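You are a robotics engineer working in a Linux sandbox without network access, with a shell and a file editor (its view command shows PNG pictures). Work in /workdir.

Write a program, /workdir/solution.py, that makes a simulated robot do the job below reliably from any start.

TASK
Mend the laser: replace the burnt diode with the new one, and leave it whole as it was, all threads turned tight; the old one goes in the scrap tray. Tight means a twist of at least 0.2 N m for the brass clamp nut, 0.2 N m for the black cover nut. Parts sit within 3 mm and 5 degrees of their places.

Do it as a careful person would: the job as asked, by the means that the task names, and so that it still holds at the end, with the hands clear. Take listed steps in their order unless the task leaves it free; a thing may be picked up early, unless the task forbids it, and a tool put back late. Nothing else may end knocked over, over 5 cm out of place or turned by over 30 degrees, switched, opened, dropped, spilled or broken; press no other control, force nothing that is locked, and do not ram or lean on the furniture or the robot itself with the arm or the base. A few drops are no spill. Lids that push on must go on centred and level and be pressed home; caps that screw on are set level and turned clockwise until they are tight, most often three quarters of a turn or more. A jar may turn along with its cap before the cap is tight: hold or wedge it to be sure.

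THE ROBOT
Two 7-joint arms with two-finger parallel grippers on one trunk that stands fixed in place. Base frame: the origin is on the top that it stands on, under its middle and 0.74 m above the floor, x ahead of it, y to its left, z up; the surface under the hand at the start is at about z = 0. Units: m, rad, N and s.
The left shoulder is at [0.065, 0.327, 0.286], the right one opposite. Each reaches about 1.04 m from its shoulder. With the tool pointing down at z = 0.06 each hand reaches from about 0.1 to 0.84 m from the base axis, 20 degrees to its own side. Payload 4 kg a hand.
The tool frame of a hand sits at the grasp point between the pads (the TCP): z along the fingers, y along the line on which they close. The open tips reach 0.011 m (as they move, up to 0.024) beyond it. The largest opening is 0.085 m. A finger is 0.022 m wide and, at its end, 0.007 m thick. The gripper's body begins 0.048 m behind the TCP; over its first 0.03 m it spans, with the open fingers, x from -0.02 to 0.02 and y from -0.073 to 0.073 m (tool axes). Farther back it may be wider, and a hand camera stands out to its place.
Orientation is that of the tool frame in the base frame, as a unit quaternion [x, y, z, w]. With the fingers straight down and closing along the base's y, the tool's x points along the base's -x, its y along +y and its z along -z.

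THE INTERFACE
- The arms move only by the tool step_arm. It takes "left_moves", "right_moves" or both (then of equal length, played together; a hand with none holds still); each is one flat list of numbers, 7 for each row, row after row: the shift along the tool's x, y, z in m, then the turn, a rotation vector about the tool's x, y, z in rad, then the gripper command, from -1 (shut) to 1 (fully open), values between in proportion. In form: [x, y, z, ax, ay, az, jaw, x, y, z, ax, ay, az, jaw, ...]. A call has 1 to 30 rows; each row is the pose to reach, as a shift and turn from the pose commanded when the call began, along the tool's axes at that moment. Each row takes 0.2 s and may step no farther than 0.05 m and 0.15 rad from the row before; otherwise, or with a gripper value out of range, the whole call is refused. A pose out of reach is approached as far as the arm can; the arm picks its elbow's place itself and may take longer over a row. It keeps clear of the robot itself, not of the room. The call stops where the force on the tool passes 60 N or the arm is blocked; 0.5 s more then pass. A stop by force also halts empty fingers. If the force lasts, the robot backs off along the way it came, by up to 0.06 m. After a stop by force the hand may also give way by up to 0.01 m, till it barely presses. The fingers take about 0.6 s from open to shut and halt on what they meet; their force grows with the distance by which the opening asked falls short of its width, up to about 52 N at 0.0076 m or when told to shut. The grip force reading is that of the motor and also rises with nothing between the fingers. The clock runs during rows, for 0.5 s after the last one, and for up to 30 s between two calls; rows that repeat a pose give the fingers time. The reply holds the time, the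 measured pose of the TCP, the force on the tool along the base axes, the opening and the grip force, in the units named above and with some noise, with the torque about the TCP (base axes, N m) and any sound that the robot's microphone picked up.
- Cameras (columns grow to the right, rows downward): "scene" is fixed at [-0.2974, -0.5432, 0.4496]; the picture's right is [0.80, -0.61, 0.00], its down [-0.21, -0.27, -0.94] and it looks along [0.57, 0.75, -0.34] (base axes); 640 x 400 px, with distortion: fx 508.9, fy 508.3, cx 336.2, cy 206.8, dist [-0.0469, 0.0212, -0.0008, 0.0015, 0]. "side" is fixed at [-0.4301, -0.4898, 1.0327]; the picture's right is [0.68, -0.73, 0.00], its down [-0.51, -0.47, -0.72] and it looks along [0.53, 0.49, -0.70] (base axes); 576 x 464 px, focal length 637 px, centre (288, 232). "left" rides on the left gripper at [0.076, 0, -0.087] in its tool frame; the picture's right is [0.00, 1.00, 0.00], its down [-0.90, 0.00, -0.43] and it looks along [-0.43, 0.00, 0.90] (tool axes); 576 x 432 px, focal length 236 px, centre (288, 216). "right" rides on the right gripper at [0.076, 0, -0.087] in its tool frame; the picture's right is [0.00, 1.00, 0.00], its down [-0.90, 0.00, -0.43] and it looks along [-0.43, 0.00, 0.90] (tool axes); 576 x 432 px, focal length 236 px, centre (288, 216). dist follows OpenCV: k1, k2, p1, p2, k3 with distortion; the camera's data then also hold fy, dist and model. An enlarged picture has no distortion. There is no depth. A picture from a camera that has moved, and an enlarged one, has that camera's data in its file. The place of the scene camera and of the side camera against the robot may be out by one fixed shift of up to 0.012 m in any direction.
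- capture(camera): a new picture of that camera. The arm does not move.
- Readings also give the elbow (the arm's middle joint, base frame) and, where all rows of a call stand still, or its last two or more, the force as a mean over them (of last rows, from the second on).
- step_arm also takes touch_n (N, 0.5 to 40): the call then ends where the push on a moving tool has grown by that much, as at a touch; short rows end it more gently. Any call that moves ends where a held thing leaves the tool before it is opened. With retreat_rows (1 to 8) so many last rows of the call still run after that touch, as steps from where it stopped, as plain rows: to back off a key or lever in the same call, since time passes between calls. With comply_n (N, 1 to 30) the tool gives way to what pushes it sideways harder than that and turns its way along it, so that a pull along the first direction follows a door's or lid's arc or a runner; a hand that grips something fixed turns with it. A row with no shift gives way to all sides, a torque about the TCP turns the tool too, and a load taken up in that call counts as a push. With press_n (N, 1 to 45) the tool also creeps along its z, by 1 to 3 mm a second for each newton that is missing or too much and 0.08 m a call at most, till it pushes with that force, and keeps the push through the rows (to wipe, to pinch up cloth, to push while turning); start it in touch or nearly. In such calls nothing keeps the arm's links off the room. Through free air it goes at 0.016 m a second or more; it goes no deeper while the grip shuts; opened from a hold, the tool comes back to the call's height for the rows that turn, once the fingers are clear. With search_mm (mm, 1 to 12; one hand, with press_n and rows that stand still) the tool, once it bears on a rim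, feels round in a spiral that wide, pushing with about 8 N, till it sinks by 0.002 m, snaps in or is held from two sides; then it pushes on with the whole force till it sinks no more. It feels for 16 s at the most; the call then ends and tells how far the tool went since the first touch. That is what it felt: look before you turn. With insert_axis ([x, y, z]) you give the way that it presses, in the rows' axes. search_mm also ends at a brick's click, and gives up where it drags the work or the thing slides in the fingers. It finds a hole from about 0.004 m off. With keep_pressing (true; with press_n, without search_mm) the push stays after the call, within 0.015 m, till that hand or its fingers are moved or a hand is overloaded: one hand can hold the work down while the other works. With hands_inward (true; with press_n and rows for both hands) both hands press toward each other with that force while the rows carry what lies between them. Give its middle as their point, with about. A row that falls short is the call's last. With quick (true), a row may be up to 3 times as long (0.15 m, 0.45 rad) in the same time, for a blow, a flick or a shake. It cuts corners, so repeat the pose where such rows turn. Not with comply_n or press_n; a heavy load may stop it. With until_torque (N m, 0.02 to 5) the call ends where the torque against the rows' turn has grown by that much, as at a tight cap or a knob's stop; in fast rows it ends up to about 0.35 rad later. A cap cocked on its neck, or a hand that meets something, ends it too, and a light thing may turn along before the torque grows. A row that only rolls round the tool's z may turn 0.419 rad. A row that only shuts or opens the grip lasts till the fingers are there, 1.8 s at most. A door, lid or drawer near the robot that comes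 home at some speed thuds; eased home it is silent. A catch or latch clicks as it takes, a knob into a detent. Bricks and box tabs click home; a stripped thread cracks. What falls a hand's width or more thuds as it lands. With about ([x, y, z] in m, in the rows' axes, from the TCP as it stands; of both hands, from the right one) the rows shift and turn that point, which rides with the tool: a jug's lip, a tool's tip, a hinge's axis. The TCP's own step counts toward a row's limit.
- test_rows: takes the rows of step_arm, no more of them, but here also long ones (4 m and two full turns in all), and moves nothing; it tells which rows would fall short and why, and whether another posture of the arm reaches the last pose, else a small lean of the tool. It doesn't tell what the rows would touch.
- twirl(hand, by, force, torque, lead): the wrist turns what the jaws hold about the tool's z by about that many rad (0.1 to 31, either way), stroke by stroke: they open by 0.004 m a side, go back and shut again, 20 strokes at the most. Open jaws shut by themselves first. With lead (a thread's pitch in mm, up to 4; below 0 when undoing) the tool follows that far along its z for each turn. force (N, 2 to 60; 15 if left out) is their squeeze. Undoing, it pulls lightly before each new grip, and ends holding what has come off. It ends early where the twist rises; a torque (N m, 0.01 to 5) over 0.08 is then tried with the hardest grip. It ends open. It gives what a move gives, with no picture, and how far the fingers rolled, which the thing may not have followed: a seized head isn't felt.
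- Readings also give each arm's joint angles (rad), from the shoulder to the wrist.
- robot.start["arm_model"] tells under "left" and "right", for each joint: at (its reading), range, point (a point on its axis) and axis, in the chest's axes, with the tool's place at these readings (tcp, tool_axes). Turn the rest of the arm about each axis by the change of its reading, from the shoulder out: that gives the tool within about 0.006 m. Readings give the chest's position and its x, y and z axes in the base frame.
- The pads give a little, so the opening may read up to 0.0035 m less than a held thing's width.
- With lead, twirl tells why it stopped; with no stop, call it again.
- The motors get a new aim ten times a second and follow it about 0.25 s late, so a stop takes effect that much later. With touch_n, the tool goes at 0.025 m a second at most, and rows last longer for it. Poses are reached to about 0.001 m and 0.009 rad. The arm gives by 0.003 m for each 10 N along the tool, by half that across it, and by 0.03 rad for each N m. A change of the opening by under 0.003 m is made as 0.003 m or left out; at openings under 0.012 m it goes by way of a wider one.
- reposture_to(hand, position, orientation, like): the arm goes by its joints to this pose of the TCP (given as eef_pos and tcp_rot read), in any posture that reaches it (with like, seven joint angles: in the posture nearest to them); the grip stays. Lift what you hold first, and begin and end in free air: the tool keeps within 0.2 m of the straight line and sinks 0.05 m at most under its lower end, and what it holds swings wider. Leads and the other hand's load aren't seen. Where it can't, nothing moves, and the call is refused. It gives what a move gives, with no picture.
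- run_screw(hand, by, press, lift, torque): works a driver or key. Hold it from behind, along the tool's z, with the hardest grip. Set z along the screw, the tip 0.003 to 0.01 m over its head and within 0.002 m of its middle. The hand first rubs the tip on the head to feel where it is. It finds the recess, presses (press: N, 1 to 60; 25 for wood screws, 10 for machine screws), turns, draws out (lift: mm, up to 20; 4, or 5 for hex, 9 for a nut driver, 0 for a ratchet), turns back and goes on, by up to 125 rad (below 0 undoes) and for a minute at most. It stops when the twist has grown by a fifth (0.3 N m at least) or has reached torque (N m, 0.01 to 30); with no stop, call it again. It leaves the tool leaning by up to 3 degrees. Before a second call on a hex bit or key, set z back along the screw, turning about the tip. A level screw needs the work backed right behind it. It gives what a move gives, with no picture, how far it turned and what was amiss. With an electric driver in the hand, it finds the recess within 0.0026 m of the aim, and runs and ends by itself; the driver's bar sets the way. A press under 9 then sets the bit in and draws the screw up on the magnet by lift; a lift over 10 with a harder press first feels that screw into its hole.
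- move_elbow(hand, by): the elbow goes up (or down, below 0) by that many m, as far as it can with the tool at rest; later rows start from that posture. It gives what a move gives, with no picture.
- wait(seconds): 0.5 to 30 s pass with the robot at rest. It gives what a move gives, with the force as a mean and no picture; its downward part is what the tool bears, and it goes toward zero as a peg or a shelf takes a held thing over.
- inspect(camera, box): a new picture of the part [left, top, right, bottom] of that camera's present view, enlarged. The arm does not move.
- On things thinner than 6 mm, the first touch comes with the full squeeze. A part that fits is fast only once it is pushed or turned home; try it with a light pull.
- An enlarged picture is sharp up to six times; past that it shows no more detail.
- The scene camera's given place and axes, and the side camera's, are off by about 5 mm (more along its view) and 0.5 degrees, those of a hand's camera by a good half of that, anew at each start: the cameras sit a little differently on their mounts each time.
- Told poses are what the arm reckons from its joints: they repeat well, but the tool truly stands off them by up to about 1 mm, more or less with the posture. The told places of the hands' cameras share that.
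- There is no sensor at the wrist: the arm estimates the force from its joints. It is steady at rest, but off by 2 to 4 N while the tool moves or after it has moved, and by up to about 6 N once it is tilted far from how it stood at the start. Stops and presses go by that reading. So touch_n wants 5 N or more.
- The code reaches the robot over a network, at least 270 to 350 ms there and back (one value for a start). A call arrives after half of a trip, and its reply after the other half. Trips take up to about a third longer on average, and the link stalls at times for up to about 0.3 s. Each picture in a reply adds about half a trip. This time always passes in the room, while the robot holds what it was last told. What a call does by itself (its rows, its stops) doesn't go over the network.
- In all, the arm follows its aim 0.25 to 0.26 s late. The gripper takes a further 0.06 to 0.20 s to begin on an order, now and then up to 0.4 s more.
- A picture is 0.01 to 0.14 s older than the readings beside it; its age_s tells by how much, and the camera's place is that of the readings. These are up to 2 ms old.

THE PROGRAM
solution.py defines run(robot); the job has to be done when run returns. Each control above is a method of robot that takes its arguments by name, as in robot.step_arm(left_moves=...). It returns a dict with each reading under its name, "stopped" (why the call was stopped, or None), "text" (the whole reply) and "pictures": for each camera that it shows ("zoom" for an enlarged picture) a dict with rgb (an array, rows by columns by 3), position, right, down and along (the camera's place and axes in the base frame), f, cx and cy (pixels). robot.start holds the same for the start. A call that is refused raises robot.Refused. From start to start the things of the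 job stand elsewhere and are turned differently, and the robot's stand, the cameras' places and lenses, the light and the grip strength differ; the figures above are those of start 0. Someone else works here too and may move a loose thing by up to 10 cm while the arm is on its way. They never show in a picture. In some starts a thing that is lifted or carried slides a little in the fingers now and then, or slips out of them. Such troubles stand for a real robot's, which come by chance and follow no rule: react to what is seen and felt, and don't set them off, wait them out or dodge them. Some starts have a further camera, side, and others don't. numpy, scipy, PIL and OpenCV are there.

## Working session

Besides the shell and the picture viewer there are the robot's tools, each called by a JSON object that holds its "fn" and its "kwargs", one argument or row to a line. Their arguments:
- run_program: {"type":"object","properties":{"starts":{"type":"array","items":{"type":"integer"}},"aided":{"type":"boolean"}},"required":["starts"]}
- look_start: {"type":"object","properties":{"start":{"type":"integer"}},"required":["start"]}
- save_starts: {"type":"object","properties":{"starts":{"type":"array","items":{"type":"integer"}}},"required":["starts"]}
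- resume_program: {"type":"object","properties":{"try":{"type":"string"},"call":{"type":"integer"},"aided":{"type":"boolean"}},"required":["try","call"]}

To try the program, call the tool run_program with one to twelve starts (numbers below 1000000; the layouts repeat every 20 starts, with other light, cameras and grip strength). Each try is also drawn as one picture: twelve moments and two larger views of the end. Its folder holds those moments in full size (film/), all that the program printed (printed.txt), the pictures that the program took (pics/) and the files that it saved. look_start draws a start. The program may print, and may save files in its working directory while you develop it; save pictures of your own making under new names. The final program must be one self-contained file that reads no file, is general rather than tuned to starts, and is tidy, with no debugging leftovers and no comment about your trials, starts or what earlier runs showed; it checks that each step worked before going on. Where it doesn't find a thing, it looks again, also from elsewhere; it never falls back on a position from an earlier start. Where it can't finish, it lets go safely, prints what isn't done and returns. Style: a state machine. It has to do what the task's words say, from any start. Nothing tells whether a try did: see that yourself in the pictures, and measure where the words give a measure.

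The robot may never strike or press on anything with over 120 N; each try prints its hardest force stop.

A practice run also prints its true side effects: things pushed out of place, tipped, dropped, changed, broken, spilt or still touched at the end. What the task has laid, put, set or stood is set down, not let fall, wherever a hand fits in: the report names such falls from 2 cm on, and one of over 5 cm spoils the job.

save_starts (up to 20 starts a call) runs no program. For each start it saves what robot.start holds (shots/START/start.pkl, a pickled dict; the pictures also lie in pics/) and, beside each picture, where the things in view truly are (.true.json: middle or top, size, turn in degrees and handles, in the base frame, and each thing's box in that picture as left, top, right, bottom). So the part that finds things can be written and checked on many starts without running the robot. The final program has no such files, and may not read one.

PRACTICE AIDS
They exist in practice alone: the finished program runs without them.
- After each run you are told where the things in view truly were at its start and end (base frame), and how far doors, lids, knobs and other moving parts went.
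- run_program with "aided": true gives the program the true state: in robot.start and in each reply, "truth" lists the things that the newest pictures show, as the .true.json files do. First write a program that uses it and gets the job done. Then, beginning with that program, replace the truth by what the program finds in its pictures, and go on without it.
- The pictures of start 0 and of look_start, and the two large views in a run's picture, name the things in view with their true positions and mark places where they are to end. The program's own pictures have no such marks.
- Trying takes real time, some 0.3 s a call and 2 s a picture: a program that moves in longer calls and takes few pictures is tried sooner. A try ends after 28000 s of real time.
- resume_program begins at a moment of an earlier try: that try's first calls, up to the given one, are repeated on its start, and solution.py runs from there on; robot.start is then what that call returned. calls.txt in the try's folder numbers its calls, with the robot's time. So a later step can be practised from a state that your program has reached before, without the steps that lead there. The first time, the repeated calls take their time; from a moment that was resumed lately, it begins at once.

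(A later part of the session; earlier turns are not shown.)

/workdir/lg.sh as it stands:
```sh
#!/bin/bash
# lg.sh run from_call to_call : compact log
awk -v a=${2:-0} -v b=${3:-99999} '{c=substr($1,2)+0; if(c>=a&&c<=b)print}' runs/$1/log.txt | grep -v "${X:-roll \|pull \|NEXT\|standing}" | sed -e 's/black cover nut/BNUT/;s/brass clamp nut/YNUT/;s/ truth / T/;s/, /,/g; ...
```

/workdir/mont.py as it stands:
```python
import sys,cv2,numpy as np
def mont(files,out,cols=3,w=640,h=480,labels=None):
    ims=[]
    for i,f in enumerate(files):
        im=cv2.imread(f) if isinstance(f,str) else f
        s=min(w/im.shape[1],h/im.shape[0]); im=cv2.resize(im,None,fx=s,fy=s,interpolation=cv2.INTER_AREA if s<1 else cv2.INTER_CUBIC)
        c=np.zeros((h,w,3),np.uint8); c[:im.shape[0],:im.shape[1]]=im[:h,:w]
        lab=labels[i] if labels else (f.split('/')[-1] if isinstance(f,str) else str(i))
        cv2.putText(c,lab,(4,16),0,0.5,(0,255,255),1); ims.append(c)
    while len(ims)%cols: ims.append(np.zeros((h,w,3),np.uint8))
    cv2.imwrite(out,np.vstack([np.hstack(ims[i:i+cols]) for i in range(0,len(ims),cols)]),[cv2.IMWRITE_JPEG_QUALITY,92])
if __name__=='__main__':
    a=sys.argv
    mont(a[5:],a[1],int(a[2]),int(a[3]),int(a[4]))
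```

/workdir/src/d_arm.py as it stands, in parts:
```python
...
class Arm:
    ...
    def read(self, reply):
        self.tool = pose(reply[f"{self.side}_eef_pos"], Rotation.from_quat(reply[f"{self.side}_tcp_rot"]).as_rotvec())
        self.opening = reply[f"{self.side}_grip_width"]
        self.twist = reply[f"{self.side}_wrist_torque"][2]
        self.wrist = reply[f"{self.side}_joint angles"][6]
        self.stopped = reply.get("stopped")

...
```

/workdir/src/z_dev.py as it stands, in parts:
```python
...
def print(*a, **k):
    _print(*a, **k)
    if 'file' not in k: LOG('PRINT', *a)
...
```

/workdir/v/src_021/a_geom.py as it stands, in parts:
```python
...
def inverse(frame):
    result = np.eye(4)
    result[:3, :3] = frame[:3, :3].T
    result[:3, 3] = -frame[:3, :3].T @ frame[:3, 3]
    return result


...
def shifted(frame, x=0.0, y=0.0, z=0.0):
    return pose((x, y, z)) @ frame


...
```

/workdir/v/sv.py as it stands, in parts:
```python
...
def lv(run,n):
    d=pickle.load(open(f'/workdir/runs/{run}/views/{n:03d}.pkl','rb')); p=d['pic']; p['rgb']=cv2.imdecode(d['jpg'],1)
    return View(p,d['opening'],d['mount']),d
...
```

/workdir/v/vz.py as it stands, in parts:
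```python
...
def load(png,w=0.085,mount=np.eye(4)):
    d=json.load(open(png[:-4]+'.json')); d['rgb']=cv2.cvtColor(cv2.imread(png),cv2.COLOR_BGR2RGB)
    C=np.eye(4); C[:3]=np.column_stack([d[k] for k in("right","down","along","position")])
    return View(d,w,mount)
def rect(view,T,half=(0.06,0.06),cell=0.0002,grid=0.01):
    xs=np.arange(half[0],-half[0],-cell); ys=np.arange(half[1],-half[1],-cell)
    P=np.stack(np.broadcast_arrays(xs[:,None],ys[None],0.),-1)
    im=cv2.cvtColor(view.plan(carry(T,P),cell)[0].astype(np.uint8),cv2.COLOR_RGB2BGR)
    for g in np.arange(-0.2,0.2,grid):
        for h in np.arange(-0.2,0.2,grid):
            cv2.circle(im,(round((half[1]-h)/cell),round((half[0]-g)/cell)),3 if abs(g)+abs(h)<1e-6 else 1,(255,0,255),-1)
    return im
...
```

View /workdir/runs/025_start2/film.png

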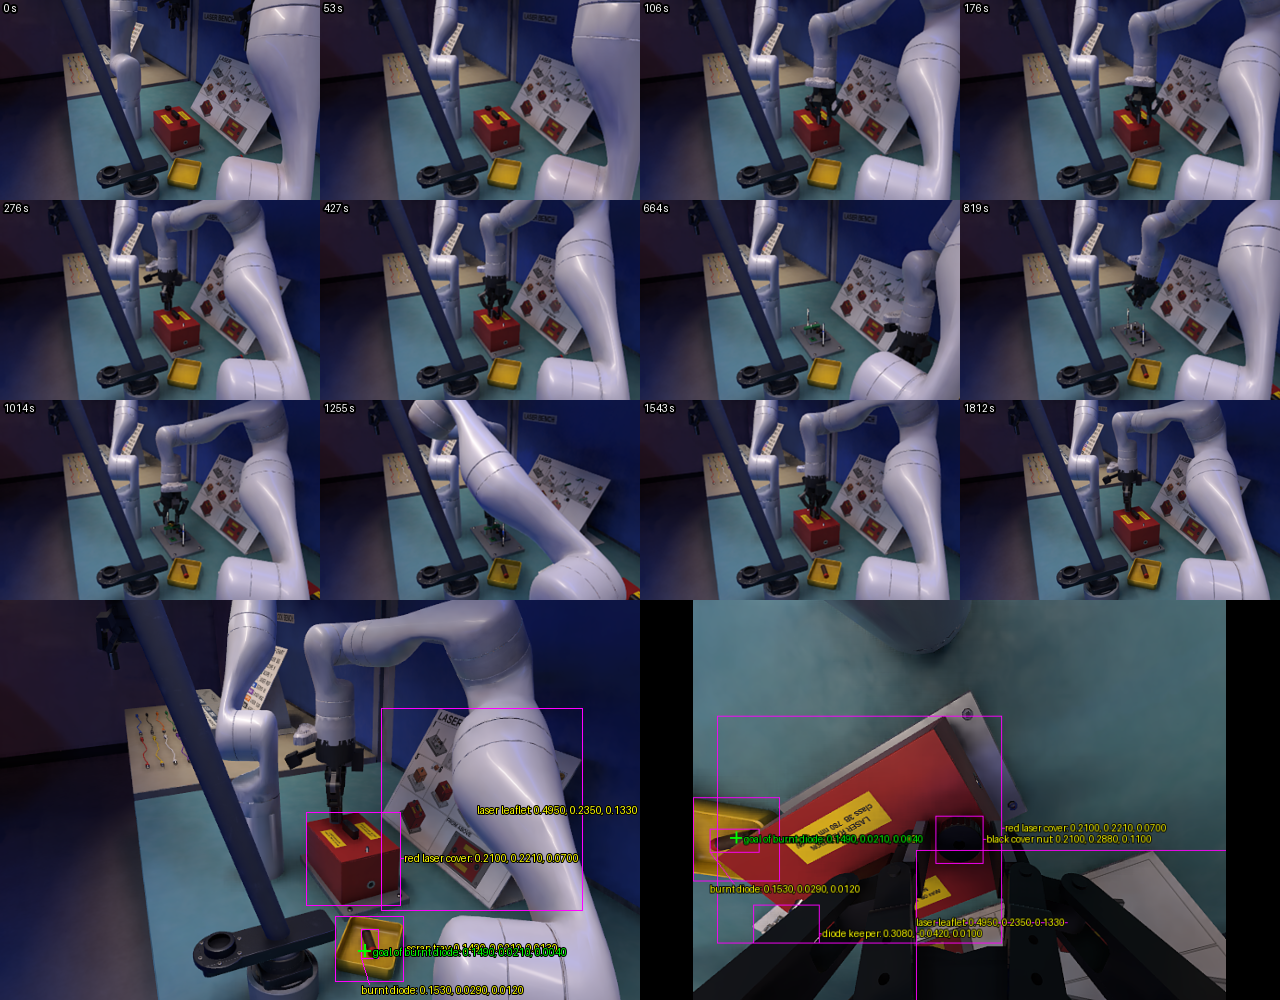

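```bash
cd /workdir; for r in 023_start0 023_start4 025_start7 025_start9 025_start10 025_start12 025_start14; do echo "== $r"; n=$(grep -n "left the\|leaves\|not in the fingers\|slip" runs/$r/log.txt | head -1 | cut -d: -f1); [ -n "$n" ] && sed -n "$((n-3)),$((n+7))p" runs/$r/log.txt | grep -v "roll\|pull" | sed -e 's/black cover nut/BNUT/;s/brass clamp nut/YNUT/;s/, /,/g' | cut -c1-190; done
```

```text
== 023_start0
[172 347] LIFT BNUT at (210.2,188.2,141.1|y73.7 t179.8) w 0.0252
[173 349] PARK BNUT at (209.9,187.7,160.0|y73.7 t179.8) w 0.0252
[175 352]     stop stopped in row 7 (right hand): the held thing left the tool; the comma [0.2294,0.1002,0.1627] [-0.8,1.8,-1.0] [-0.11,-0.23,-0.03]
[175 352] PRINT park: stopped in row 7 (right hand): the held thing left the tool; the commanded pose is now the measured one
[176 353] FIND BNUT at (229.4,100.2,164.6|y34.8 t179.9) w 0.0
[179 355]   see#17 BNUT None guess (229.7,100.3,108.9|y124.6 t0.0)  [0.18,0.29,0.22,0.37] truth [0.225,0.153,0.116] 127.0 90
[183 361]   see#19 BNUT None guess (194.2,116.9,0.0|y-0.0 t0.0)  [0.31,0.1,0.31,0.1] truth [0.225,0.153,0.116] 127.0 90
[184 361]   see#20 BNUT None guess (191.2,61.4,0.0|y-0.0 t0.0)  [0.25,0.07,0.29,0.07] truth [0.225,0.153,0.116] 127.0 90
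[185 361]   see#21 BNUT None guess (213.7,142.4,0.0|y-0.0 t0.0)  [0.38,0.26,0.42,0.24] truth [0.225,0.153,0.116] 127.0 90
[186 361]   see#22 BNUT (454.0,148.9,-1.7|y-0.0 t3.0)  [0.48,0.13,0.51,0.13] truth [0.225,0.153,0.116] 127.0 90
== 023_start4
== 025_start7
[588 978]   see#63 YNUT (333.4,-104.7,2.6|y90.0 t0.1)  [0.84] truth [0.336,-0.104,0.008] -42.0 0
[588 978]   standing (335.5,-104.8,0.0|y90.0 t0.0) moved [ 2.1185 -0.0719 -2.6118] [0.98]
[592 984] LIFT YNUT at (335.5,-104.6,29.5|y-0.0 t179.6) w 0.0252
[593 986]     stop stopped in row 5 (right hand): the held thing left the tool; the comma [0.3363,-0.1049,0.0447] [1.0,0.4,-1.6] [-0.07,0.27,-0.03]
[593 986] PRINT lift: the YNUT is not in the fingers
[594 989] FIND YNUT at (336.1,-104.8,164.7|y-0.0 t179.6) w 0.0
[597 990]   see#64 YNUT (334.6,-104.9,-0.3|y90.0 t0.1)  [1.0] truth [0.336,-0.104,0.008] -45.0 0
[597 990] GRASP YNUT at (336.1,-104.7,160.2|y-0.0 t179.8) w 0.0
[597 990]   standing (334.6,-104.9,0.0|y90.0 t0.0) moved [-0.0817  0.0009  0.309 ] [1.0]
[602 996]   see#65 YNUT (333.8,-105.2,1.6|y90.0 t0.1)  [0.84] truth [0.336,-0.104,0.008] -45.0 0
[602 996]   standing (335.2,-105.3,0.0|y90.0 t0.0) moved [ 1.435  -0.0797 -1.6303] [0.89]
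== 025_start9
[757 1380]   standing (435.0,-209.5,0.0|y0.2 t0.0) moved [0.002  0.2364 0.5474] [0.93]
[762 1388] LIFT BNUT at (434.7,-209.3,27.7|y-89.8 t179.5) w 0.0252
[763 1390] FIT BNUT at (435.2,-209.4,47.1|y-89.8 t179.6) w 0.0252
[764 1395]     stop stopped in row 20 (right hand): the held thing left the tool; the comm [0.3084,0.1017,0.1623] [-1.2,-0.2,-0.1] [0.07,-0.14,0.2]
[764 1395] PRINT fit: stopped in row 20 (right hand): the held thing left the tool; the commanded pose is now the measured one
[765 1396] FIND BNUT at (308.5,101.6,164.3|y-99.8 t179.7) w 0.0
[768 1398]   see#72 BNUT None guess (308.2,101.4,0.0|y-9.8 t0.0)  [0.11,0.04,0.1,0.03] truth [0.309,0.068,0.022] -54.0 0
[772 1400]   see#74 BNUT (309.9,238.0,103.2|y0.0 t0.0)  [1.0] truth [0.31,0.238,0.11] -82.0 0
[773 1400]   see#75 BNUT None guess (393.8,7.1,103.0|y-0.0 t0.0)  [0.3,0.23,0.32,0.26] truth [0.309,0.068,0.022] -54.0 0
[774 1400]   see#76 BNUT None guess (305.3,191.6,0.0|y-0.0 t0.0)  [0.19,0.11,0.19,0.11] truth [0.31,0.238,0.11] -82.0 0
[775 1400]   see#77 BNUT None guess (303.8,142.1,0.0|y-0.0 t0.0)  [0.18,0.05,0.22,0.07] truth [0.309,0.068,0.022] -54.0 0
== 025_start10
[377 693]   standing (278.7,135.0,42.0|y-0.3 t0.0) moved [ 0.0071 -0.0226  0.1304] [0.94]
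[381 700] LIFT burnt diode at (279.1,130.5,63.1|y-90.4 t155.0) w 0.0161
[382 702] SCRAP burnt diode at (279.0,129.9,82.9|y-90.4 t155.0) w 0.0161
[384 704]     stop stopped in row 5 (right hand): the held thing left the tool; the comma [0.2421,0.13,0.1645] [-0.7,-1.5,-0.4] [0.24,-0.04,-0.14]
[384 704] PRINT scrap: stopped in row 5 (right hand): the held thing left the tool; the commanded pose is now the measured one
[385 705] FIND burnt diode at (242.4,129.9,165.0|y-90.4 t155.0) w 0.0
[388 707]   see#37 burnt diode None guess (242.1,134.6,42.0|y-0.9 t0.0)  [0.27,0.41,0.27,0.43] truth [0.256,0.128,0.038] -147.0 76
[392 710]   see#39 burnt diode None guess (363.0,2.7,42.0|y-90.0 t0.0)  [0.65,0.1,0.65,0.09] truth [0.256,0.128,0.038] -147.0 76
[393 710]   see#40 burnt diode (378.3,-25.7,7.0|y-89.4 t0.7)  [0.86] truth [0.256,0.128,0.038] -147.0 76
[394 710]   see#41 burnt diode (256.7,127.9,38.0|y-57.4 t2.0)  [0.93] truth [0.256,0.128,0.038] -147.0 76
[394 710] GRASP burnt diode at (242.0,134.4,236.3|y-100.1 t179.9) w 0.0
== 025_start12
[94 201] LIFT BNUT at (310.7,102.7,141.3|y23.3 t179.8) w 0.0253
[95 203] PARK BNUT at (310.4,102.7,159.9|y23.3 t179.9) w 0.0253
[97 209]     stop stopped in row 22 (right hand): the held thing left the tool; the comm [0.4295,-0.145,0.1621] [-0.1,-0.5,1.0] [-0.02,-0.01,0.05]
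[97 209] PRINT park: stopped in row 22 (right hand): the held thing left the tool; the commanded pose is now the measured one
[98 210] FIND BNUT at (429.6,-145.0,165.5|y-89.8 t179.7) w 0.0
[101 212]   see#13 BNUT None guess (429.5,-145.4,109.0|y0.2 t0.0)  [0.0,0.11,0.0,0.11] truth [0.415,-0.145,0.008] -45.0 0
[105 214]   see#15 BNUT (415.3,-144.1,1.1|y0.0 t0.1)  [1.0] truth [0.415,-0.145,0.008] -45.0 0
[105 214] GRASP BNUT at (429.2,-145.1,234.8|y-100.2 t179.8) w 0.0
[105 214]   standing (415.2,-144.3,0.0|y0.0 t0.0) moved [-0.0801 -0.2406 -1.0904] [1.0]
[110 221]   see#16 BNUT (415.7,-144.3,-0.2|y-0.0 t0.2)  [0.86] truth [0.415,-0.145,0.008] -45.0 0
== 025_start14
[746 1304]   standing (330.7,-255.4,0.0|y-0.0 t0.0) moved [-0.0008 -0.141  -0.1644] [0.93]
[751 1311] LIFT BNUT at (330.8,-255.3,28.2|y-90.0 t179.7) w 0.0252
[752 1313] FIT BNUT at (331.2,-255.0,46.8|y-90.0 t179.7) w 0.0252
[753 1317]     stop stopped in row 15 (right hand): the held thing left the tool; the comm [0.2645,0.0313,0.1632] [0.3,-2.4,1.8] [0.48,0.09,-0.06]
[753 1317] PRINT fit: stopped in row 15 (right hand): the held thing left the tool; the commanded pose is now the measured one
[754 1318] FIND BNUT at (264.5,31.2,165.2|y-99.0 t179.7) w 0.0
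[757 1319]   see#73 BNUT None guess (264.4,31.1,0.0|y-8.9 t0.0)  [0.39,0.07,0.38,0.06] truth [0.275,-0.01,0.008] -53.0 0
[761 1322]   see#75 BNUT (275.5,-10.0,0.6|y-0.0 t0.0)  [1.0] truth [0.275,-0.01,0.008] -53.0 0
[761 1322] GRASP BNUT at (264.3,30.7,235.3|y-100.0 t179.8) w 0.0
[761 1322]   standing (275.5,-10.2,0.0|y-0.0 t0.0) moved [-0.0084 -0.2216 -0.5908] [1.0]
[766 1329]   see#76 BNUT None guess (275.5,-10.2,0.0|y-0.0 t0.0)  [0.2,0.07,0.17,0.11] truth [0.275,-0.01,0.008] -53.0 0
```

```bash
cd /workdir; cat v/sv.py; python3 v/sv.py 025_start14 75 76 77; cp v/a.jpg v/b1.jpg;  python3 v/sv.py 025_start9 72 73 77; cp v/a.jpg v/b2.jpg; python3 v/sv.py 025_start10 37 41 42; cp v/a.jpg v/b3.jpg; python3 -c "
import cv2,numpy as np
a=[cv2.imread(f'v/b{i}.jpg') for i in (1,2,3)]
cv2.imwrite('v/a.jpg',np.vstack(a))"; ./lg.sh 025_start10 394 430 | head -30
```

```text
# sv.py run n n n ... : montage of saved views with model overlay
exec(open('/workdir/v/vz.py').read())
def lv(run,n):
    d=pickle.load(open(f'/workdir/runs/{run}/views/{n:03d}.pkl','rb')); p=d['pic']; p['rgb']=cv2.imdecode(d['jpg'],1)
    return View(p,d['opening'],d['mount']),d
if __name__=='__main__' and sys.argv[0].endswith('sv.py'):
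    ims=[];labs=[];P=make_parts(); run=None
    for a in sys.argv[1:]:
        if 'start' in a: run=a; continue
        v,d=lv(run,int(a)); E=[]
        if d['part'] and os.environ.get('OV'):
            p=P[d['part'][0]]; T=v.tool@d['held'] if d['held'] is not None else d['places'][d['part'][0]]
            E=[placed(p.edges,T,v)]
        ims.append(draw(v,E,mask=False)); labs.append(f"{run[-3:]} #{a} {d['state']}")
    c=min(len(ims),4 if len(ims)>6 or len(ims)==4 else 3); w=int(os.environ.get('W',440))
    mont(ims,'/workdir/v/a.jpg',c,w,w*3//4,labs)
[394 710]   see#41 burnt diode (256.7,127.9,38.0|y-57.4 t2.0)  [0.93] T[0.256,0.128,0.038] -147.0 76
[394 710] GRASP burnt diode (242.0,134.4,236.3|y-100.1 t179.9) w 0.0
[399 730]   see#42 burnt diode (257.2,127.3,37.6|y-56.8 t2.1)  [0.93] T[0.256,0.128,0.038] -147.0 76
[399 730] PRINT grasp: the burnt diode is no longer there
[400 733] FIND burnt diode (252.0,125.5,165.9|y-147.5 t155.0) w 0.0241
[403 735]   see#43 burnt diode (256.5,127.8,36.6|y-56.9 t3.3)  [0.92] T[0.256,0.128,0.038] -147.0 76
[403 735] GRASP burnt diode (256.9,128.0,160.5|y-147.4 t179.9) w 0.0241
[408 741]   see#44 burnt diode (257.0,127.5,37.4|y-56.9 t2.2)  [0.92] T[0.256,0.128,0.038] -147.0 76
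[408 741] PRINT grasp: the burnt diode is no longer there
[409 744] FIND burnt diode (252.7,124.8,165.2|y-146.9 t155.1) w 0.0241
[412 747]   see#45 burnt diode (256.6,127.8,36.3|y-56.8 t3.2)  [0.91] T[0.256,0.128,0.038] -147.0 76
[412 747] GRASP burnt diode (256.2,128.1,160.2|y-146.8 t179.7) w 0.0241
[417 753]   see#46 burnt diode (257.3,127.4,37.4|y-56.8 t2.1)  [0.94] T[0.256,0.128,0.038] -147.0 76
[417 753] PRINT grasp: the burnt diode is no longer there
[418 756] FIND burnt diode (252.7,125.2,164.9|y-146.8 t155.0) w 0.0241
[421 759]   see#47 burnt diode (256.6,127.7,36.2|y-56.9 t2.9)  [0.91] T[0.256,0.128,0.038] -147.0 76
[421 759] GRASP burnt diode (257.0,127.1,160.0|y-146.6 t179.9) w 0.0241
[426 765]   see#48 burnt diode (257.5,127.6,37.4|y-56.8 t2.2)  [0.93] T[0.256,0.128,0.038] -147.0 76
[426 765] PRINT grasp: the burnt diode is no longer there
[427 768] FIND burnt diode (252.4,124.9,165.2|y-146.9 t154.9) w 0.0241
[430 771]   see#49 burnt diode (256.7,128.0,36.3|y-56.9 t3.0)  [0.92] T[0.256,0.128,0.038] -147.0 76
[430 771] GRASP burnt diode (257.0,127.0,159.5|y-146.9 t179.9) w 0.0241
```

View /workdir/v/a.jpg

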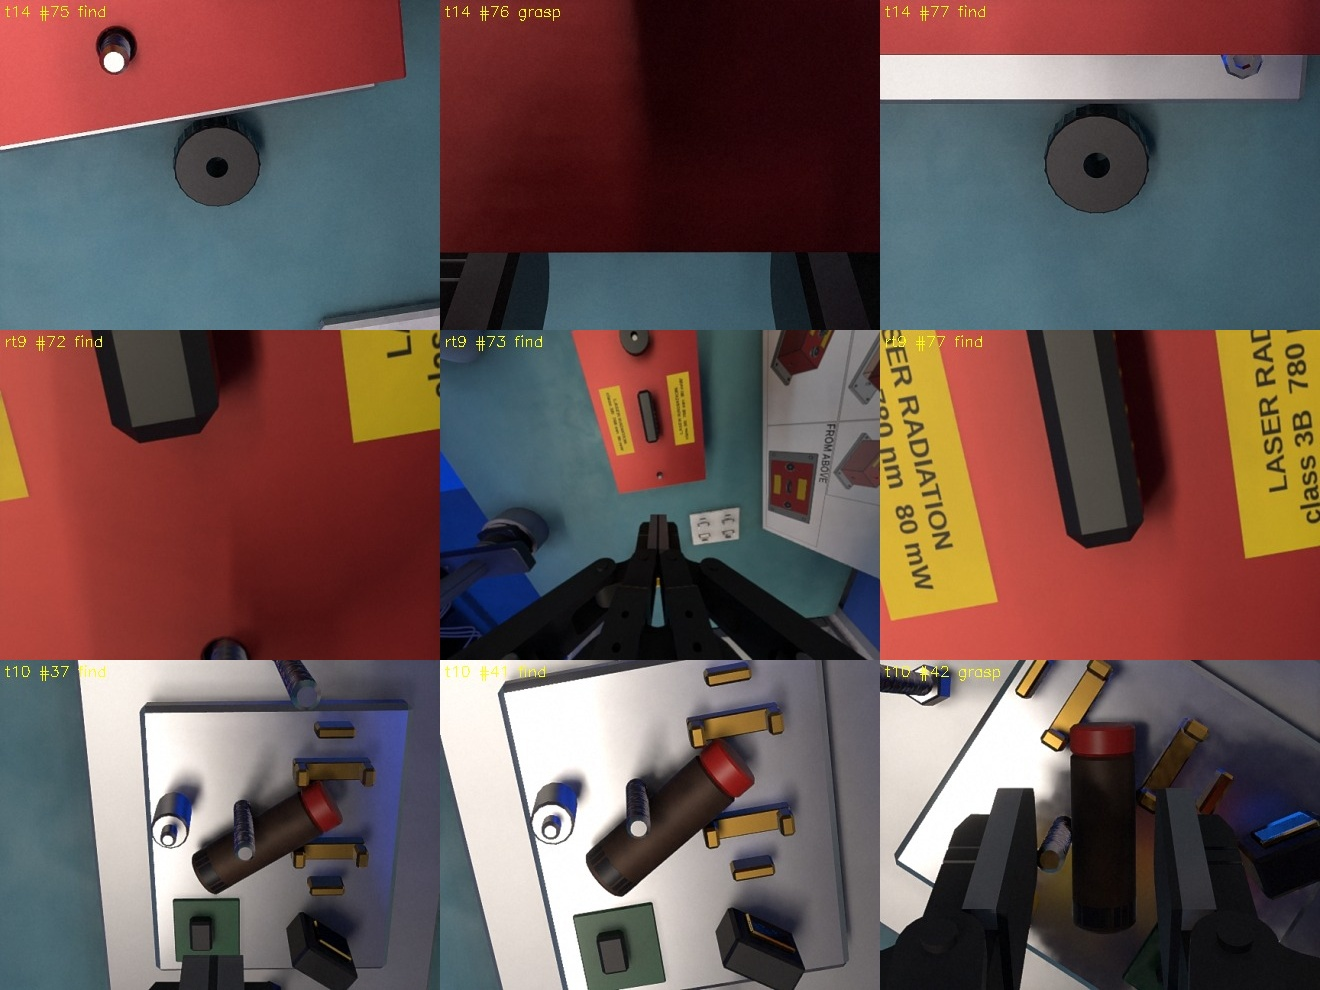

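```bash
cd /workdir; for r in 025_start6 025_start7; do echo "== $r"; grep -n "new diode" runs/$r/log.txt | grep -v "NEXT\|FIND\|GRASP\|LIFT" | sed -e 's/, /,/g;s/^[0-9]*://' | cut -c1-175 | head -24; done; grep -B3 -A1 "fit: a pose" runs/025_start6/log.txt | cut -c1-200; echo == 12; grep -B14 "does not go home" runs/025_start12/log.txt | sed -e 's/black cover nut/BNUT/;s/, /,/g' | cut -c1-150 | head -22
```

```text
== 025_start6
[25 39]   see#9 new diode (65.3,146.6,7.5|y9.6 t1.4)  [0.85] truth [0.065,0.146,0.008] -81.0 0
[398 712]   see#40 new diode (65.2,146.4,7.6|y9.3 t0.5)  [0.9] truth [0.065,0.146,0.008] -81.0 0
[403 718]   see#41 new diode (65.0,146.3,7.8|y9.4 t0.4)  [0.88] truth [0.065,0.146,0.008] -81.0 0
[410 728] FIT new diode at (65.1,141.4,48.3|y-80.7 t154.8) w 0.0158
[412 730]   held#42 new diode change(0.2,0.1,0.1|y0.3 t0.6) vs nominal(0.2,0.0,0.3|y0.3 t0.8) [0.97] w 0.0158
[415 736]   held#43 new diode change(-0.0,0.1,0.2|y-0.0 t0.5) vs nominal(0.2,0.1,0.5|y0.3 t0.3) [0.92] w 0.0158
[435 757] CHECK new diode at (177.8,131.5,97.6|y-90.2 t155.3) w 0.0245
[436 757]   see#44 new diode (178.6,136.9,42.7|y-0.2 t6.1) off(1.0,0.9,0.7|y-0.1 t6.1) [0.83] truth [0.178,0.136,0.042] -90.0 8
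[436 757] PRINT check: the new diode does not sit right
[440 762]   see#45 new diode (178.3,136.7,41.4|y0.0 t1.3) off(0.7,0.7,-0.6|y0.1 t1.3) [0.83] truth [0.178,0.136,0.042] -90.0 8
[445 768]   see#46 new diode (178.7,136.4,41.2|y0.0 t4.1) off(1.1,0.3,-0.8|y0.1 t4.1) [0.83] truth [0.178,0.136,0.042] -90.0 8
[451 778] FIT new diode at (179.2,132.6,83.1|y-90.0 t155.1) w 0.0155
[453 779]   held#47 new diode change(0.4,0.2,-0.0|y-0.2 t0.6) vs nominal(0.4,-0.0,-0.2|y-0.2 t0.0) [0.94] w 0.0155
[456 785]   held#48 new diode change(-0.2,0.0,0.0|y-0.4 t0.0) vs nominal(0.2,0.0,-0.2|y-0.6 t0.0) [0.95] w 0.0155
[472 802] CHECK new diode at (177.7,131.0,97.6|y-89.3 t155.1) w 0.0241
[473 802]   see#49 new diode (178.2,136.7,42.8|y0.4 t6.1) off(0.6,0.7,0.8|y0.4 t6.1) [0.86] truth [0.178,0.136,0.042] -90.0 15
[473 802] PRINT check: the new diode does not sit right
[477 807]   see#50 new diode (178.2,136.7,41.8|y0.5 t0.7) off(0.5,0.6,-0.2|y0.5 t0.7) [0.83] truth [0.178,0.136,0.042] -90.0 15
[482 813]   see#51 new diode (178.2,137.1,43.1|y0.4 t2.9) off(0.5,1.0,1.1|y0.5 t2.9) [0.91] truth [0.178,0.136,0.042] -90.0 15
[487 821] FIT new diode at (178.6,132.1,82.4|y-89.3 t155.0) w 0.0155
[489 823]   held#52 new diode change(0.3,-0.0,-0.0|y-0.4 t0.6) vs nominal(0.3,0.0,-0.3|y-0.6 t0.6) [0.9] w 0.0155
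[492 829]   held#53 new diode change(0.0,0.0,-0.0|y0.1 t0.9) vs nominal(0.3,0.0,-0.3|y-0.5 t0.8) [0.97] w 0.0155
[508 846] CHECK new diode at (177.3,131.9,97.6|y-89.8 t154.9) w 0.0241
[509 846]   see#54 new diode (177.9,136.9,42.5|y-0.5 t5.8) off(0.3,0.9,0.5|y-0.4 t5.8) [0.84] truth [0.178,0.136,0.042] -90.0 15
== 025_start7
[25 42]   see#9 new diode None guess (337.6,149.4,8.0|y157.5 t0.0)  [0.64,0.08,0.65,0.07] truth [0.339,0.15,0.008] 71.0 0
[26 42]   see#10 new diode None guess (177.2,347.3,8.0|y90.0 t0.0)  [0.39,0.19,0.39,0.19] truth [0.339,0.15,0.008] 71.0 0
[27 42]   see#11 new diode None guess (273.0,347.3,8.0|y-90.0 t0.0)  [0.36,0.11,0.35,0.11] truth [0.339,0.15,0.008] 71.0 0
[28 42]   see#12 new diode None guess (291.8,330.7,8.0|y-0.0 t0.0)  [0.32,0.02,0.32,0.02] truth [0.339,0.15,0.008] 71.0 0
[34 71]   see#15 new diode (339.0,150.5,3.9|y161.1 t4.4)  [0.65,0.05,0.68,0.05] truth [0.339,0.15,0.008] 71.0 0
[436 782]   see#45 new diode (338.1,149.3,7.0|y160.9 t4.2)  [0.97] truth [0.339,0.15,0.008] 71.0 0
[441 790]   see#46 new diode (338.6,150.2,6.1|y160.6 t3.3)  [0.97] truth [0.339,0.15,0.008] 71.0 0
[446 798] FIT new diode at (340.2,154.9,49.7|y70.4 t155.2) w 0.016
[449 806]   held#47 new diode change(-0.3,-0.1,0.5|y-0.1 t0.6) vs nominal(-0.3,0.2,-0.5|y0.2 t0.6) [0.92] w 0.016
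[452 812]   held#48 new diode change(-0.0,-0.1,-0.2|y-0.1 t0.3) vs nominal(-0.3,0.1,-0.7|y0.1 t0.0) [0.93] w 0.016
[466 826]   held#49 new diode change(0.0,0.0,0.1|y0.0 t0.0) vs nominal(-0.3,0.1,-0.6|y0.1 t0.0) [0.93] w 0.016
[481 841]   held#50 new diode change(0.0,-0.0,0.0|y-0.1 t0.0) vs nominal(-0.3,0.1,-0.6|y0.0 t0.6) [0.95] w 0.016
[498 862] CHECK new diode at (225.6,230.4,98.0|y-90.3 t156.1) w 0.0245
[499 862]   see#51 new diode (227.8,235.9,42.0|y-0.2 t5.8) off(0.7,0.4,-0.0|y-0.0 t5.8) [0.87] truth [0.228,0.237,0.042] -90.0 7
[499 862] PRINT check: the new diode does not sit right
[503 867]   see#52 new diode (227.5,235.5,42.3|y-0.0 t3.8) off(0.4,0.0,0.3|y0.2 t3.8) [0.79] truth [0.228,0.237,0.042] -90.0 7
[508 873]   see#53 new diode (228.1,235.6,41.8|y-0.2 t6.0) off(1.0,0.2,-0.2|y-0.0 t6.0) [0.88] truth [0.228,0.237,0.042] -90.0 7
[513 881] FIT new diode at (227.9,228.3,82.0|y-90.5 t149.0) w 0.0156
[515 883]   held#54 new diode change(-0.0,-0.1,0.1|y-1.2 t0.6) vs nominal(-0.0,0.3,0.5|y-1.0 t0.7) [0.85] w 0.0156
[518 889]   held#55 new diode change(-0.1,-0.1,-0.2|y-0.2 t0.0) vs nominal(-0.1,0.2,0.3|y-1.1 t1.0) [0.87] w 0.0156
[533 906] CHECK new diode at (227.5,229.7,99.1|y-88.9 t153.7) w 0.0245
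[534 906]   see#56 new diode (227.7,235.6,43.1|y-0.2 t4.9) off(0.6,0.1,1.1|y0.0 t4.9) [0.85] truth [0.228,0.236,0.042] -90.0 15
[693 1131]   standing (455.3,-394.9,0.0|y-0.3 t0.0) moved [ 0.091  -0.1927 -0.5339] [0.94]
[697 1138] LIFT heat shield at (455.2,-395.3,90.6|y-105.2 t179.8) w 0.0191
[698 1139] FIT heat shield at (454.8,-395.3,107.2|y-105.2 t179.8) w 0.0191
[700 1147] PRINT fit: a pose was out of reach
[700 1147] PARK heat shield at (160.1,120.7,221.7|y-105.2 t179.6) w 0.0191
== 12
[693 1173] FIT BNUT at (430.4,-202.9,46.7|y-90.2 t179.8) w 0.0253
[695 1179]   held#71 BNUT change(0.2,4.3,5.8|y0.2 t2.8) vs nominal(0.2,4.6,5.8|y0.2 t2.8) [0.7,0.43,0.72,0.69,0.45,0.69,0.7,0.42] w 0.0253
[698 1183]   held#72 BNUT change(-0.0,-0.0,-0.2|y0.1 t2.5) vs nominal(0.1,4.6,5.6|y0.3 t5.0) [0.78,0.37,0.78,0.73,0.37,0.78,0.87] w 0.0253
[703 1189]   sink 8.2 lateral [-0.084   0.5045] [-0.3,-1.2,0.5]
[705 1190]   held#73 BNUT change(0.0,-0.0,-0.0|y-0.0 t0.8) vs nominal(0.2,4.6,5.6|y0.3 t4.9) [0.87] w 0.0253
[712 1197]   sink 8.1 lateral [ 0.4314 -0.3259] [-0.4,-1.3,0.8]
[714 1198]   held#74 BNUT change(-0.0,-0.0,-0.0|y-0.0 t1.1) vs nominal(0.2,4.6,5.6|y0.3 t5.1) [0.91] w 0.0253
[718 1202]   sink 7.9 lateral [ 0.4232 -0.326 ] [-0.2,-0.9,0.3]
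[720 1204]   held#75 BNUT change(-0.0,-0.0,0.0|y0.0 t1.6) vs nominal(0.1,4.6,5.6|y0.3 t5.2) [0.92] w 0.0253
[724 1208]   sink 8.2 lateral [-0.2137  0.5365] [0.3,-1.2,0.6]
[726 1209]   held#76 BNUT change(0.0,-0.0,-0.0|y-0.0 t2.0) vs nominal(0.2,4.6,5.6|y0.3 t5.2) [0.83] w 0.0253
[734 1217]   sink 8.0 lateral [ 0.2287 -0.1467] [0.2,-1.4,2.4]
[736 1218]   held#77 BNUT change(-0.0,-0.0,0.0|y0.0 t2.2) vs nominal(0.2,4.5,5.6|y0.3 t5.1) [0.81] w 0.0253
[742 1225]   sink 8.3 lateral [-0.1724  0.0961] [-0.3,-1.4,1.5]
[743 1226] PRINT fit: the BNUT does not go home
--
[863 1438] FIT BNUT at (430.3,-147.3,46.8|y-90.0 t179.8) w 0.0253
[865 1443]   held#86 BNUT change(0.1,2.8,6.8|y-0.1 t16.0) vs nominal(0.1,3.2,6.6|y-0.1 t16.0) [0.63,0.46,0.63,0.65,0.44,0.65,0.65,0.38] w 0.0253
[868 1447]   held#87 BNUT change(0.0,0.9,-2.4|y0.1 t19.6) vs nominal(0.1,3.4,4.0|y-0.0 t3.5) [0.64,0.64,0.64,0.64,0.64,0.64,0.74,0.64] w 0.0253
[877 1457]   sink 6.6 lateral [-0.0749  0.1847] [-0.2,-0.9,1.9]
[879 1458]   held#88 BNUT change(0.0,0.0,-0.0|y-0.0 t0.0) vs nominal(0.1,3.4,4.0|y-0.0 t3.7) [0.88] w 0.0253
[887 1467]   sink 3.7 lateral [0.2071 1.0149] [1.6,2.5,0.1]
```

```bash
cd /workdir; OV=1 python3 v/sv.py 025_start12 71 72 77 86 87 88; cat v/vz.py; ./lg.sh 025_start12 743 780 | head; ./lg.sh 025_start12 863 1100 | cut -c1-130 | tail -n +7 | head -40
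```

```text
import sys,pickle,json,glob,os
for f in sorted(glob.glob('/workdir/src/[a-y]_*.py')): exec(compile(open(f).read(),f,'exec'))
sys.path.insert(0,'/workdir')
from mont import mont
np.set_printoptions(precision=4,suppress=True,linewidth=160)
def tool_of(p,q):
    T=np.eye(4); T[:3,:3]=Rotation.from_quat(q).as_matrix(); T[:3,3]=p; return T
def draw(view,edges_list,mask=True):
    im=cv2.cvtColor(view.rgb.astype(np.uint8),cv2.COLOR_RGB2BGR).copy()
    if mask:
        cs,_=cv2.findContours(view.clear,cv2.RETR_LIST,cv2.CHAIN_APPROX_SIMPLE); cv2.drawContours(im,cs,-1,(255,0,255),1)
    for e in edges_list:
        for u in view.project(e[:,:3]):
            if np.abs(u).max()<3000: cv2.circle(im,(int(u[0]*16),int(u[1]*16)),18,(0,255,0),-1,cv2.LINE_AA,4)
    return im
def placed(shape,T,view): return moved(T,shape(carry(inverse(T),view.camera[:3,3])))
CAM=np.eye(4); CAM[:3]=np.array([[0,-0.90283,-0.43,0.0762],[1,0,0,0],[0,-0.43,0.90283,-0.0867]])
def load(png,w=0.085,mount=np.eye(4)):
    d=json.load(open(png[:-4]+'.json')); d['rgb']=cv2.cvtColor(cv2.imread(png),cv2.COLOR_BGR2RGB)
    C=np.eye(4); C[:3]=np.column_stack([d[k] for k in("right","down","along","position")])
    return View(d,w,mount)
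def rect(view,T,half=(0.06,0.06),cell=0.0002,grid=0.01):
    xs=np.arange(half[0],-half[0],-cell); ys=np.arange(half[1],-half[1],-cell)
    P=np.stack(np.broadcast_arrays(xs[:,None],ys[None],0.),-1)
    im=cv2.cvtColor(view.plan(carry(T,P),cell)[0].astype(np.uint8),cv2.COLOR_RGB2BGR)
    for g in np.arange(-0.2,0.2,grid):
        for h in np.arange(-0.2,0.2,grid):
            cv2.circle(im,(round((half[1]-h)/cell),round((half[0]-g)/cell)),3 if abs(g)+abs(h)<1e-6 else 1,(255,0,255),-1)
    return im
def mkview(d,w,mount=np.eye(4)):
    C=np.eye(4); C[:3]=np.column_stack([d[k] for k in("right","down","along","position")])
    return View(d,w,mount)
[743 1226] PRINT fit: the BNUT does not go home
[743 1226] PARK BNUT (309.2,235.9,140.0|y-100.0 t174.9) w 0.0253
[747 1232]   held#78 BNUT change(-0.0,-0.0,2.5|t2.1) vs nominal(0.1,4.3,8.1|y0.3 t4.7) [0.65,0.45,0.65,0.65,0.42,0.65,0.65,0.33] w 0.0249
[751 1238]   sink 4.9 lateral [0.0583 0.6747] [0.7,-0.1,3.7]
[753 1241] FIND BNUT (295.0,-112.7,59.2|y-90.3 t175.4) w 0.0348
[756 1243]   see#79 BNUT (294.8,-112.9,1.9|t0.3)  [1.0] T[0.295,-0.114,0.008] -45.0 0
[756 1243] GRASP BNUT (294.8,-109.2,160.2|y-90.0 t179.8) w 0.0348
[761 1248]   see#80 BNUT (294.6,-113.8,-0.1|t0.2)  [0.81] T[0.295,-0.114,0.008] -45.0 0
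[765 1254] LIFT BNUT (295.0,-114.0,27.9|y-90.2 t179.7) w 0.0253
[766 1256] FIT BNUT (295.3,-113.6,46.9|y-90.1 t180.0) w 0.0253
[889 1469]   held#89 BNUT change(0.1,0.1,-0.7|y-0.1 t2.4) vs nominal(0.2,3.6,3.3|y-0.1 t6.7) [0.74,0.73,0.14,0.73,0.73,0.18,0.84] 
[899 1480]   sink 5.8 lateral [0.0625 0.1347] [1.4,-1.1,2.2]
[901 1481]   held#90 BNUT change(-0.0,-0.0,0.0|t0.0) vs nominal(0.2,3.6,3.3|y-0.1 t6.6) [0.96] w 0.0253
[907 1488]   sink 5.0 lateral [0.1668 1.4486] [0.9,1.1,2.4]
[909 1488]   held#91 BNUT change(0.0,-0.0,0.0|t0.0) vs nominal(0.2,3.5,3.3|y-0.1 t6.5) [0.92] w 0.0253
[915 1495]   sink 5.9 lateral [-0.2139  0.2521] [1.1,-1.4,3.2]
[917 1496]   held#92 BNUT change(-0.0,-0.0,-0.0|t0.0) vs nominal(0.2,3.5,3.3|y-0.1 t6.5) [0.93] w 0.0253
[923 1502]   sink 5.9 lateral [-0.0163  0.4804] [0.3,-1.7,2.9]
[924 1503] PRINT fit: the BNUT does not go home
[924 1503] PARK BNUT (310.2,100.4,141.8|y-100.2 t173.2) w 0.0253
[928 1509]   held#93 BNUT change(-0.0,-0.0,-0.0|t0.0) vs nominal(0.2,3.5,3.3|y-0.1 t6.6) [0.66,0.44,0.66,0.66,0.44,0.66,0.66,0.65]
[933 1516]   sink 3.2 lateral [-0.3575 -0.3618] [1.1,-1.4,0.6]
[935 1518] FIND BNUT (294.8,-111.4,62.3|y-89.7 t173.7) w 0.0352
[938 1520]   see#94 BNUT (294.8,-112.4,1.4|y0.3 t0.2)  [1.0] T[0.295,-0.114,0.008] -45.0 0
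[938 1520] GRASP BNUT (294.1,-110.7,161.0|y-89.4 t179.4) w 0.0352
[943 1525]   see#95 BNUT (294.8,-113.0,-0.2|y0.3 t0.2)  [0.79] T[0.295,-0.114,0.008] -45.0 0
[948 1532] LIFT BNUT (294.7,-113.0,27.4|y-89.3 t179.7) w 0.0253
[949 1534] FIT BNUT (295.3,-112.4,46.6|y-89.4 t179.7) w 0.0253
[951 1537]   held#96 BNUT change(0.2,0.2,1.3|y-0.2 t1.8) vs nominal(0.2,0.4,1.2|y-0.2 t1.8) [0.61,0.49,0.61,0.64,0.53,0.64,0.65,0.
[954 1541]   held#97 BNUT change(-0.0,-0.0,0.0|t0.4) vs nominal(0.2,0.4,1.3|y-0.2 t1.7) [0.74,0.74,0.73,0.66,0.66,0.66,0.74,0.64] 
[963 1551]   sink 0.6 lateral [-0.1278  0.1797] [0.2,-1.5,1.2]
[963 1551] TIGHTEN BNUT (310.1,103.1,135.9|y-100.0 t178.1) w 0.0253
[1020 1677]     stop stopped in row 20 (right hand): the torque grew by the amount asked; t [0.3101,0.1026,0.1301] [0.0,-2.6,0.1] 
[1026 1684] CHECK BNUT (310.5,102.6,165.7|y-147.1 t179.9) w 0.0356
[1027 1684]   see#98 BNUT (310.1,102.7,102.9|y-56.4 t0.2) off(-0.3,0.2,-0.1|y-56.5 t0.2) [0.94] T[0.31,0.102,0.11] -96.0 0
[1028 1686] PRINT the laser is mended
[1028 1686] PRINT time 1686.2 calls 1028 pics 98 cpu 40
```

View /workdir/v/a.jpg

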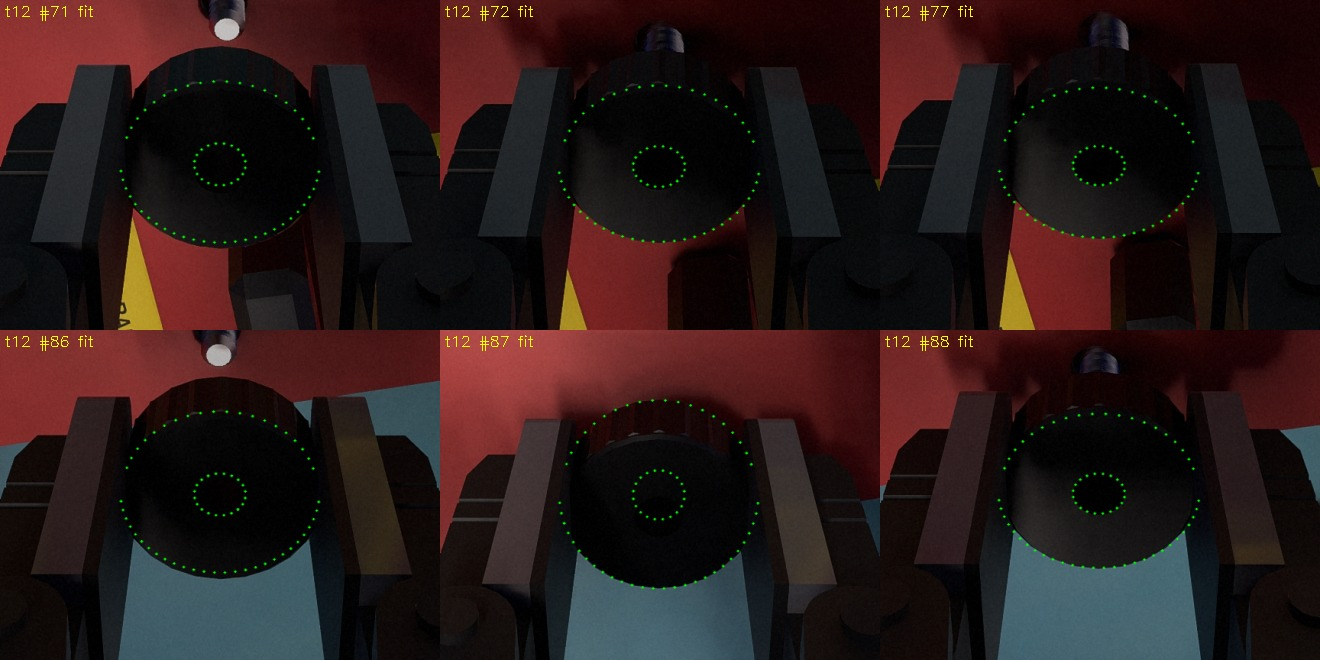

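```bash
cd /workdir; python3 - <<'E'
import pickle,glob
for r in ('025_start1',):
    for f in sorted(glob.glob(f'runs/{r}/views/*.pkl')):
        d=pickle.load(open(f,'rb')); print(f[-7:-4],d['state'][:3],(d['part'] or [''])[0],end=' | ')
    print()
    d=pickle.load(open(f'runs/{r}/views/036.pkl','rb'))
    for t in d['truth']: print(t)
E
W=330 python3 v/sv.py 023_start0 17 25 26 59 023_start4 13 14 17 025_start1 31 32 33 34 35
```

```text
001 cal  | 002 cal  | 003 cal  | 004 cal  | 005 cal  | 006 cal  | 007 sur  | 008 sur  | 009 sur  | 010 sur  | 011 fin near_nut | 012 gra near_nut | 013 par near_nut | 014 che near_nut | 015 fin far_nut | 016 gra far_nut | 017 par far_nut | 018 che far_nut | 019 fin cover | 020 gra cover | 021 par cover | 022 che cover | 023 fin shield | 024 gra shield | 025 par shield | 026 che shield | 027 fin brass_nut | 028 gra brass_nut | 029 par brass_nut | 030 che brass_nut | 031 fin bar | 032 gra bar | 033 par bar | 034 che bar | 035 fin burnt | 036 gra burnt | 037 scr burnt | 038 scr burnt | 039 che burnt | 040 fin diode | 041 fin diode | 042 fin diode | 043 gra diode | 044 fit diode | 045 fit diode | 046 che diode | 047 fin bar | 048 gra bar | 049 fit bar | 050 fit bar | 051 che bar | 052 fin brass_nut | 053 gra brass_nut | 054 fit brass_nut | 055 fit brass_nut | 056 che brass_nut | 057 fin shield | 058 gra shield | 059 fit shield | 060 fit shield | 061 che shield | 062 fin cover | 063 gra cover | 064 fit cover | 065 fit cover | 066 che cover | 067 fin far_nut | 068 gra far_nut | 069 fit far_nut | 070 fit far_nut | 071 che far_nut | 072 fin near_nut | 073 gra near_nut | 074 fit near_nut | 075 fit near_nut | 076 che near_nut | 
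{'name': 'diode', 'centre': [0.348, 0.021, 0.008], 'size': [0.05, 0.016, 0.016], 'yaw': -96.0, 'tilt': 0, 'foot_top_z': [0.0, 0.016]}
{'name': 'red laser cover', 'centre': [0.435, -0.33, 0.056], 'size': [0.17, 0.116, 0.111], 'yaw': -90.0, 'tilt': 0, 'foot_top_z': [0.0, 0.111]}
{'name': 'black cover nut', 'centre': [0.325, -0.305, 0.008], 'size': [0.026, 0.026, 0.015], 'yaw': -45.0, 'tilt': 0, 'foot_top_z': [0.0, 0.015]}
{'name': 'black cover nut', 'centre': [0.485, -0.065, 0.008], 'size': [0.026, 0.026, 0.015], 'yaw': -45.0, 'tilt': 0, 'foot_top_z': [0.0, 0.015]}
{'name': 'burnt diode', 'centre': [0.228, 0.186, 0.042], 'size': [0.05, 0.016, 0.016], 'yaw': -90.0, 'tilt': 3, 'foot_top_z': [0.034, 0.05]}
{'name': 'scrap tray', 'top': [0.258, -0.2, 0.004], 'size': [0.098, 0.078], 'yaw': 54.0}
{'name': 'laser leaflet', 'centre': [0.474, 0.296, 0.133], 'size': [0.42, 0.193, 0.265], 'yaw': -93.0, 'tilt': 0, 'foot_top_z': [0.0, 0.265]}
{'name': 'diode keeper', 'centre': [0.3, -0.065, 0.01], 'size': [0.08, 0.1, 0.02], 'yaw': -90.0, 'tilt': 0, 'foot_top_z': [0.0, 0.02]}
{'name': 'scrap tray', 'centre': [0.258, -0.2, 0.013], 'size': [0.11, 0.09, 0.025], 'yaw': -126.0, 'tilt': 0, 'foot_top_z': [0.0, 0.025]}
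```

View /workdir/v/a.jpg

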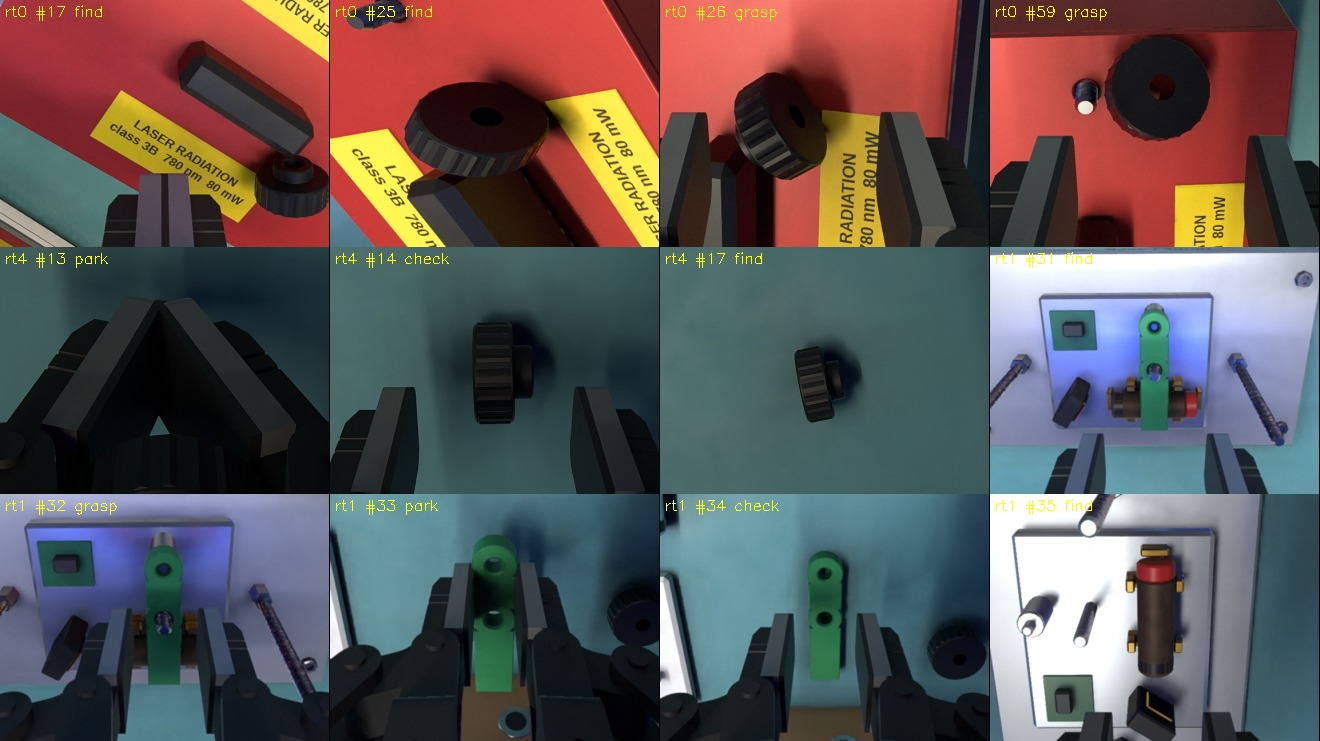

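```bash
cd /workdir; cat > v/m1.py <<'E'
exec(open('/workdir/v/sv.py').read())
ims=[]
for run,n,z in (('025_start10',37,0.030),('025_start1',31,0.014),('025_start1',31,0.03)):
    v,d=lv(run,n); L=d['laser']
    half=(0.055,0.07) if z>0.02 else (0.09,0.125)
    ims.append(cv2.resize(rect(v,shifted(L,z=z),half,0.0002 if z>0.02 else 0.00036),(700,550))); print(inverse(L)@v.camera[:,3])
cv2.imwrite('/workdir/v/a.jpg',np.hstack(ims[:2]))
E
python3 v/m1.py
```

```text
[-0.0157  0.0935  0.25    1.    ]
[-0.09    0.0154  0.2527  1.    ]
[-0.09    0.0154  0.2527  1.    ]
```

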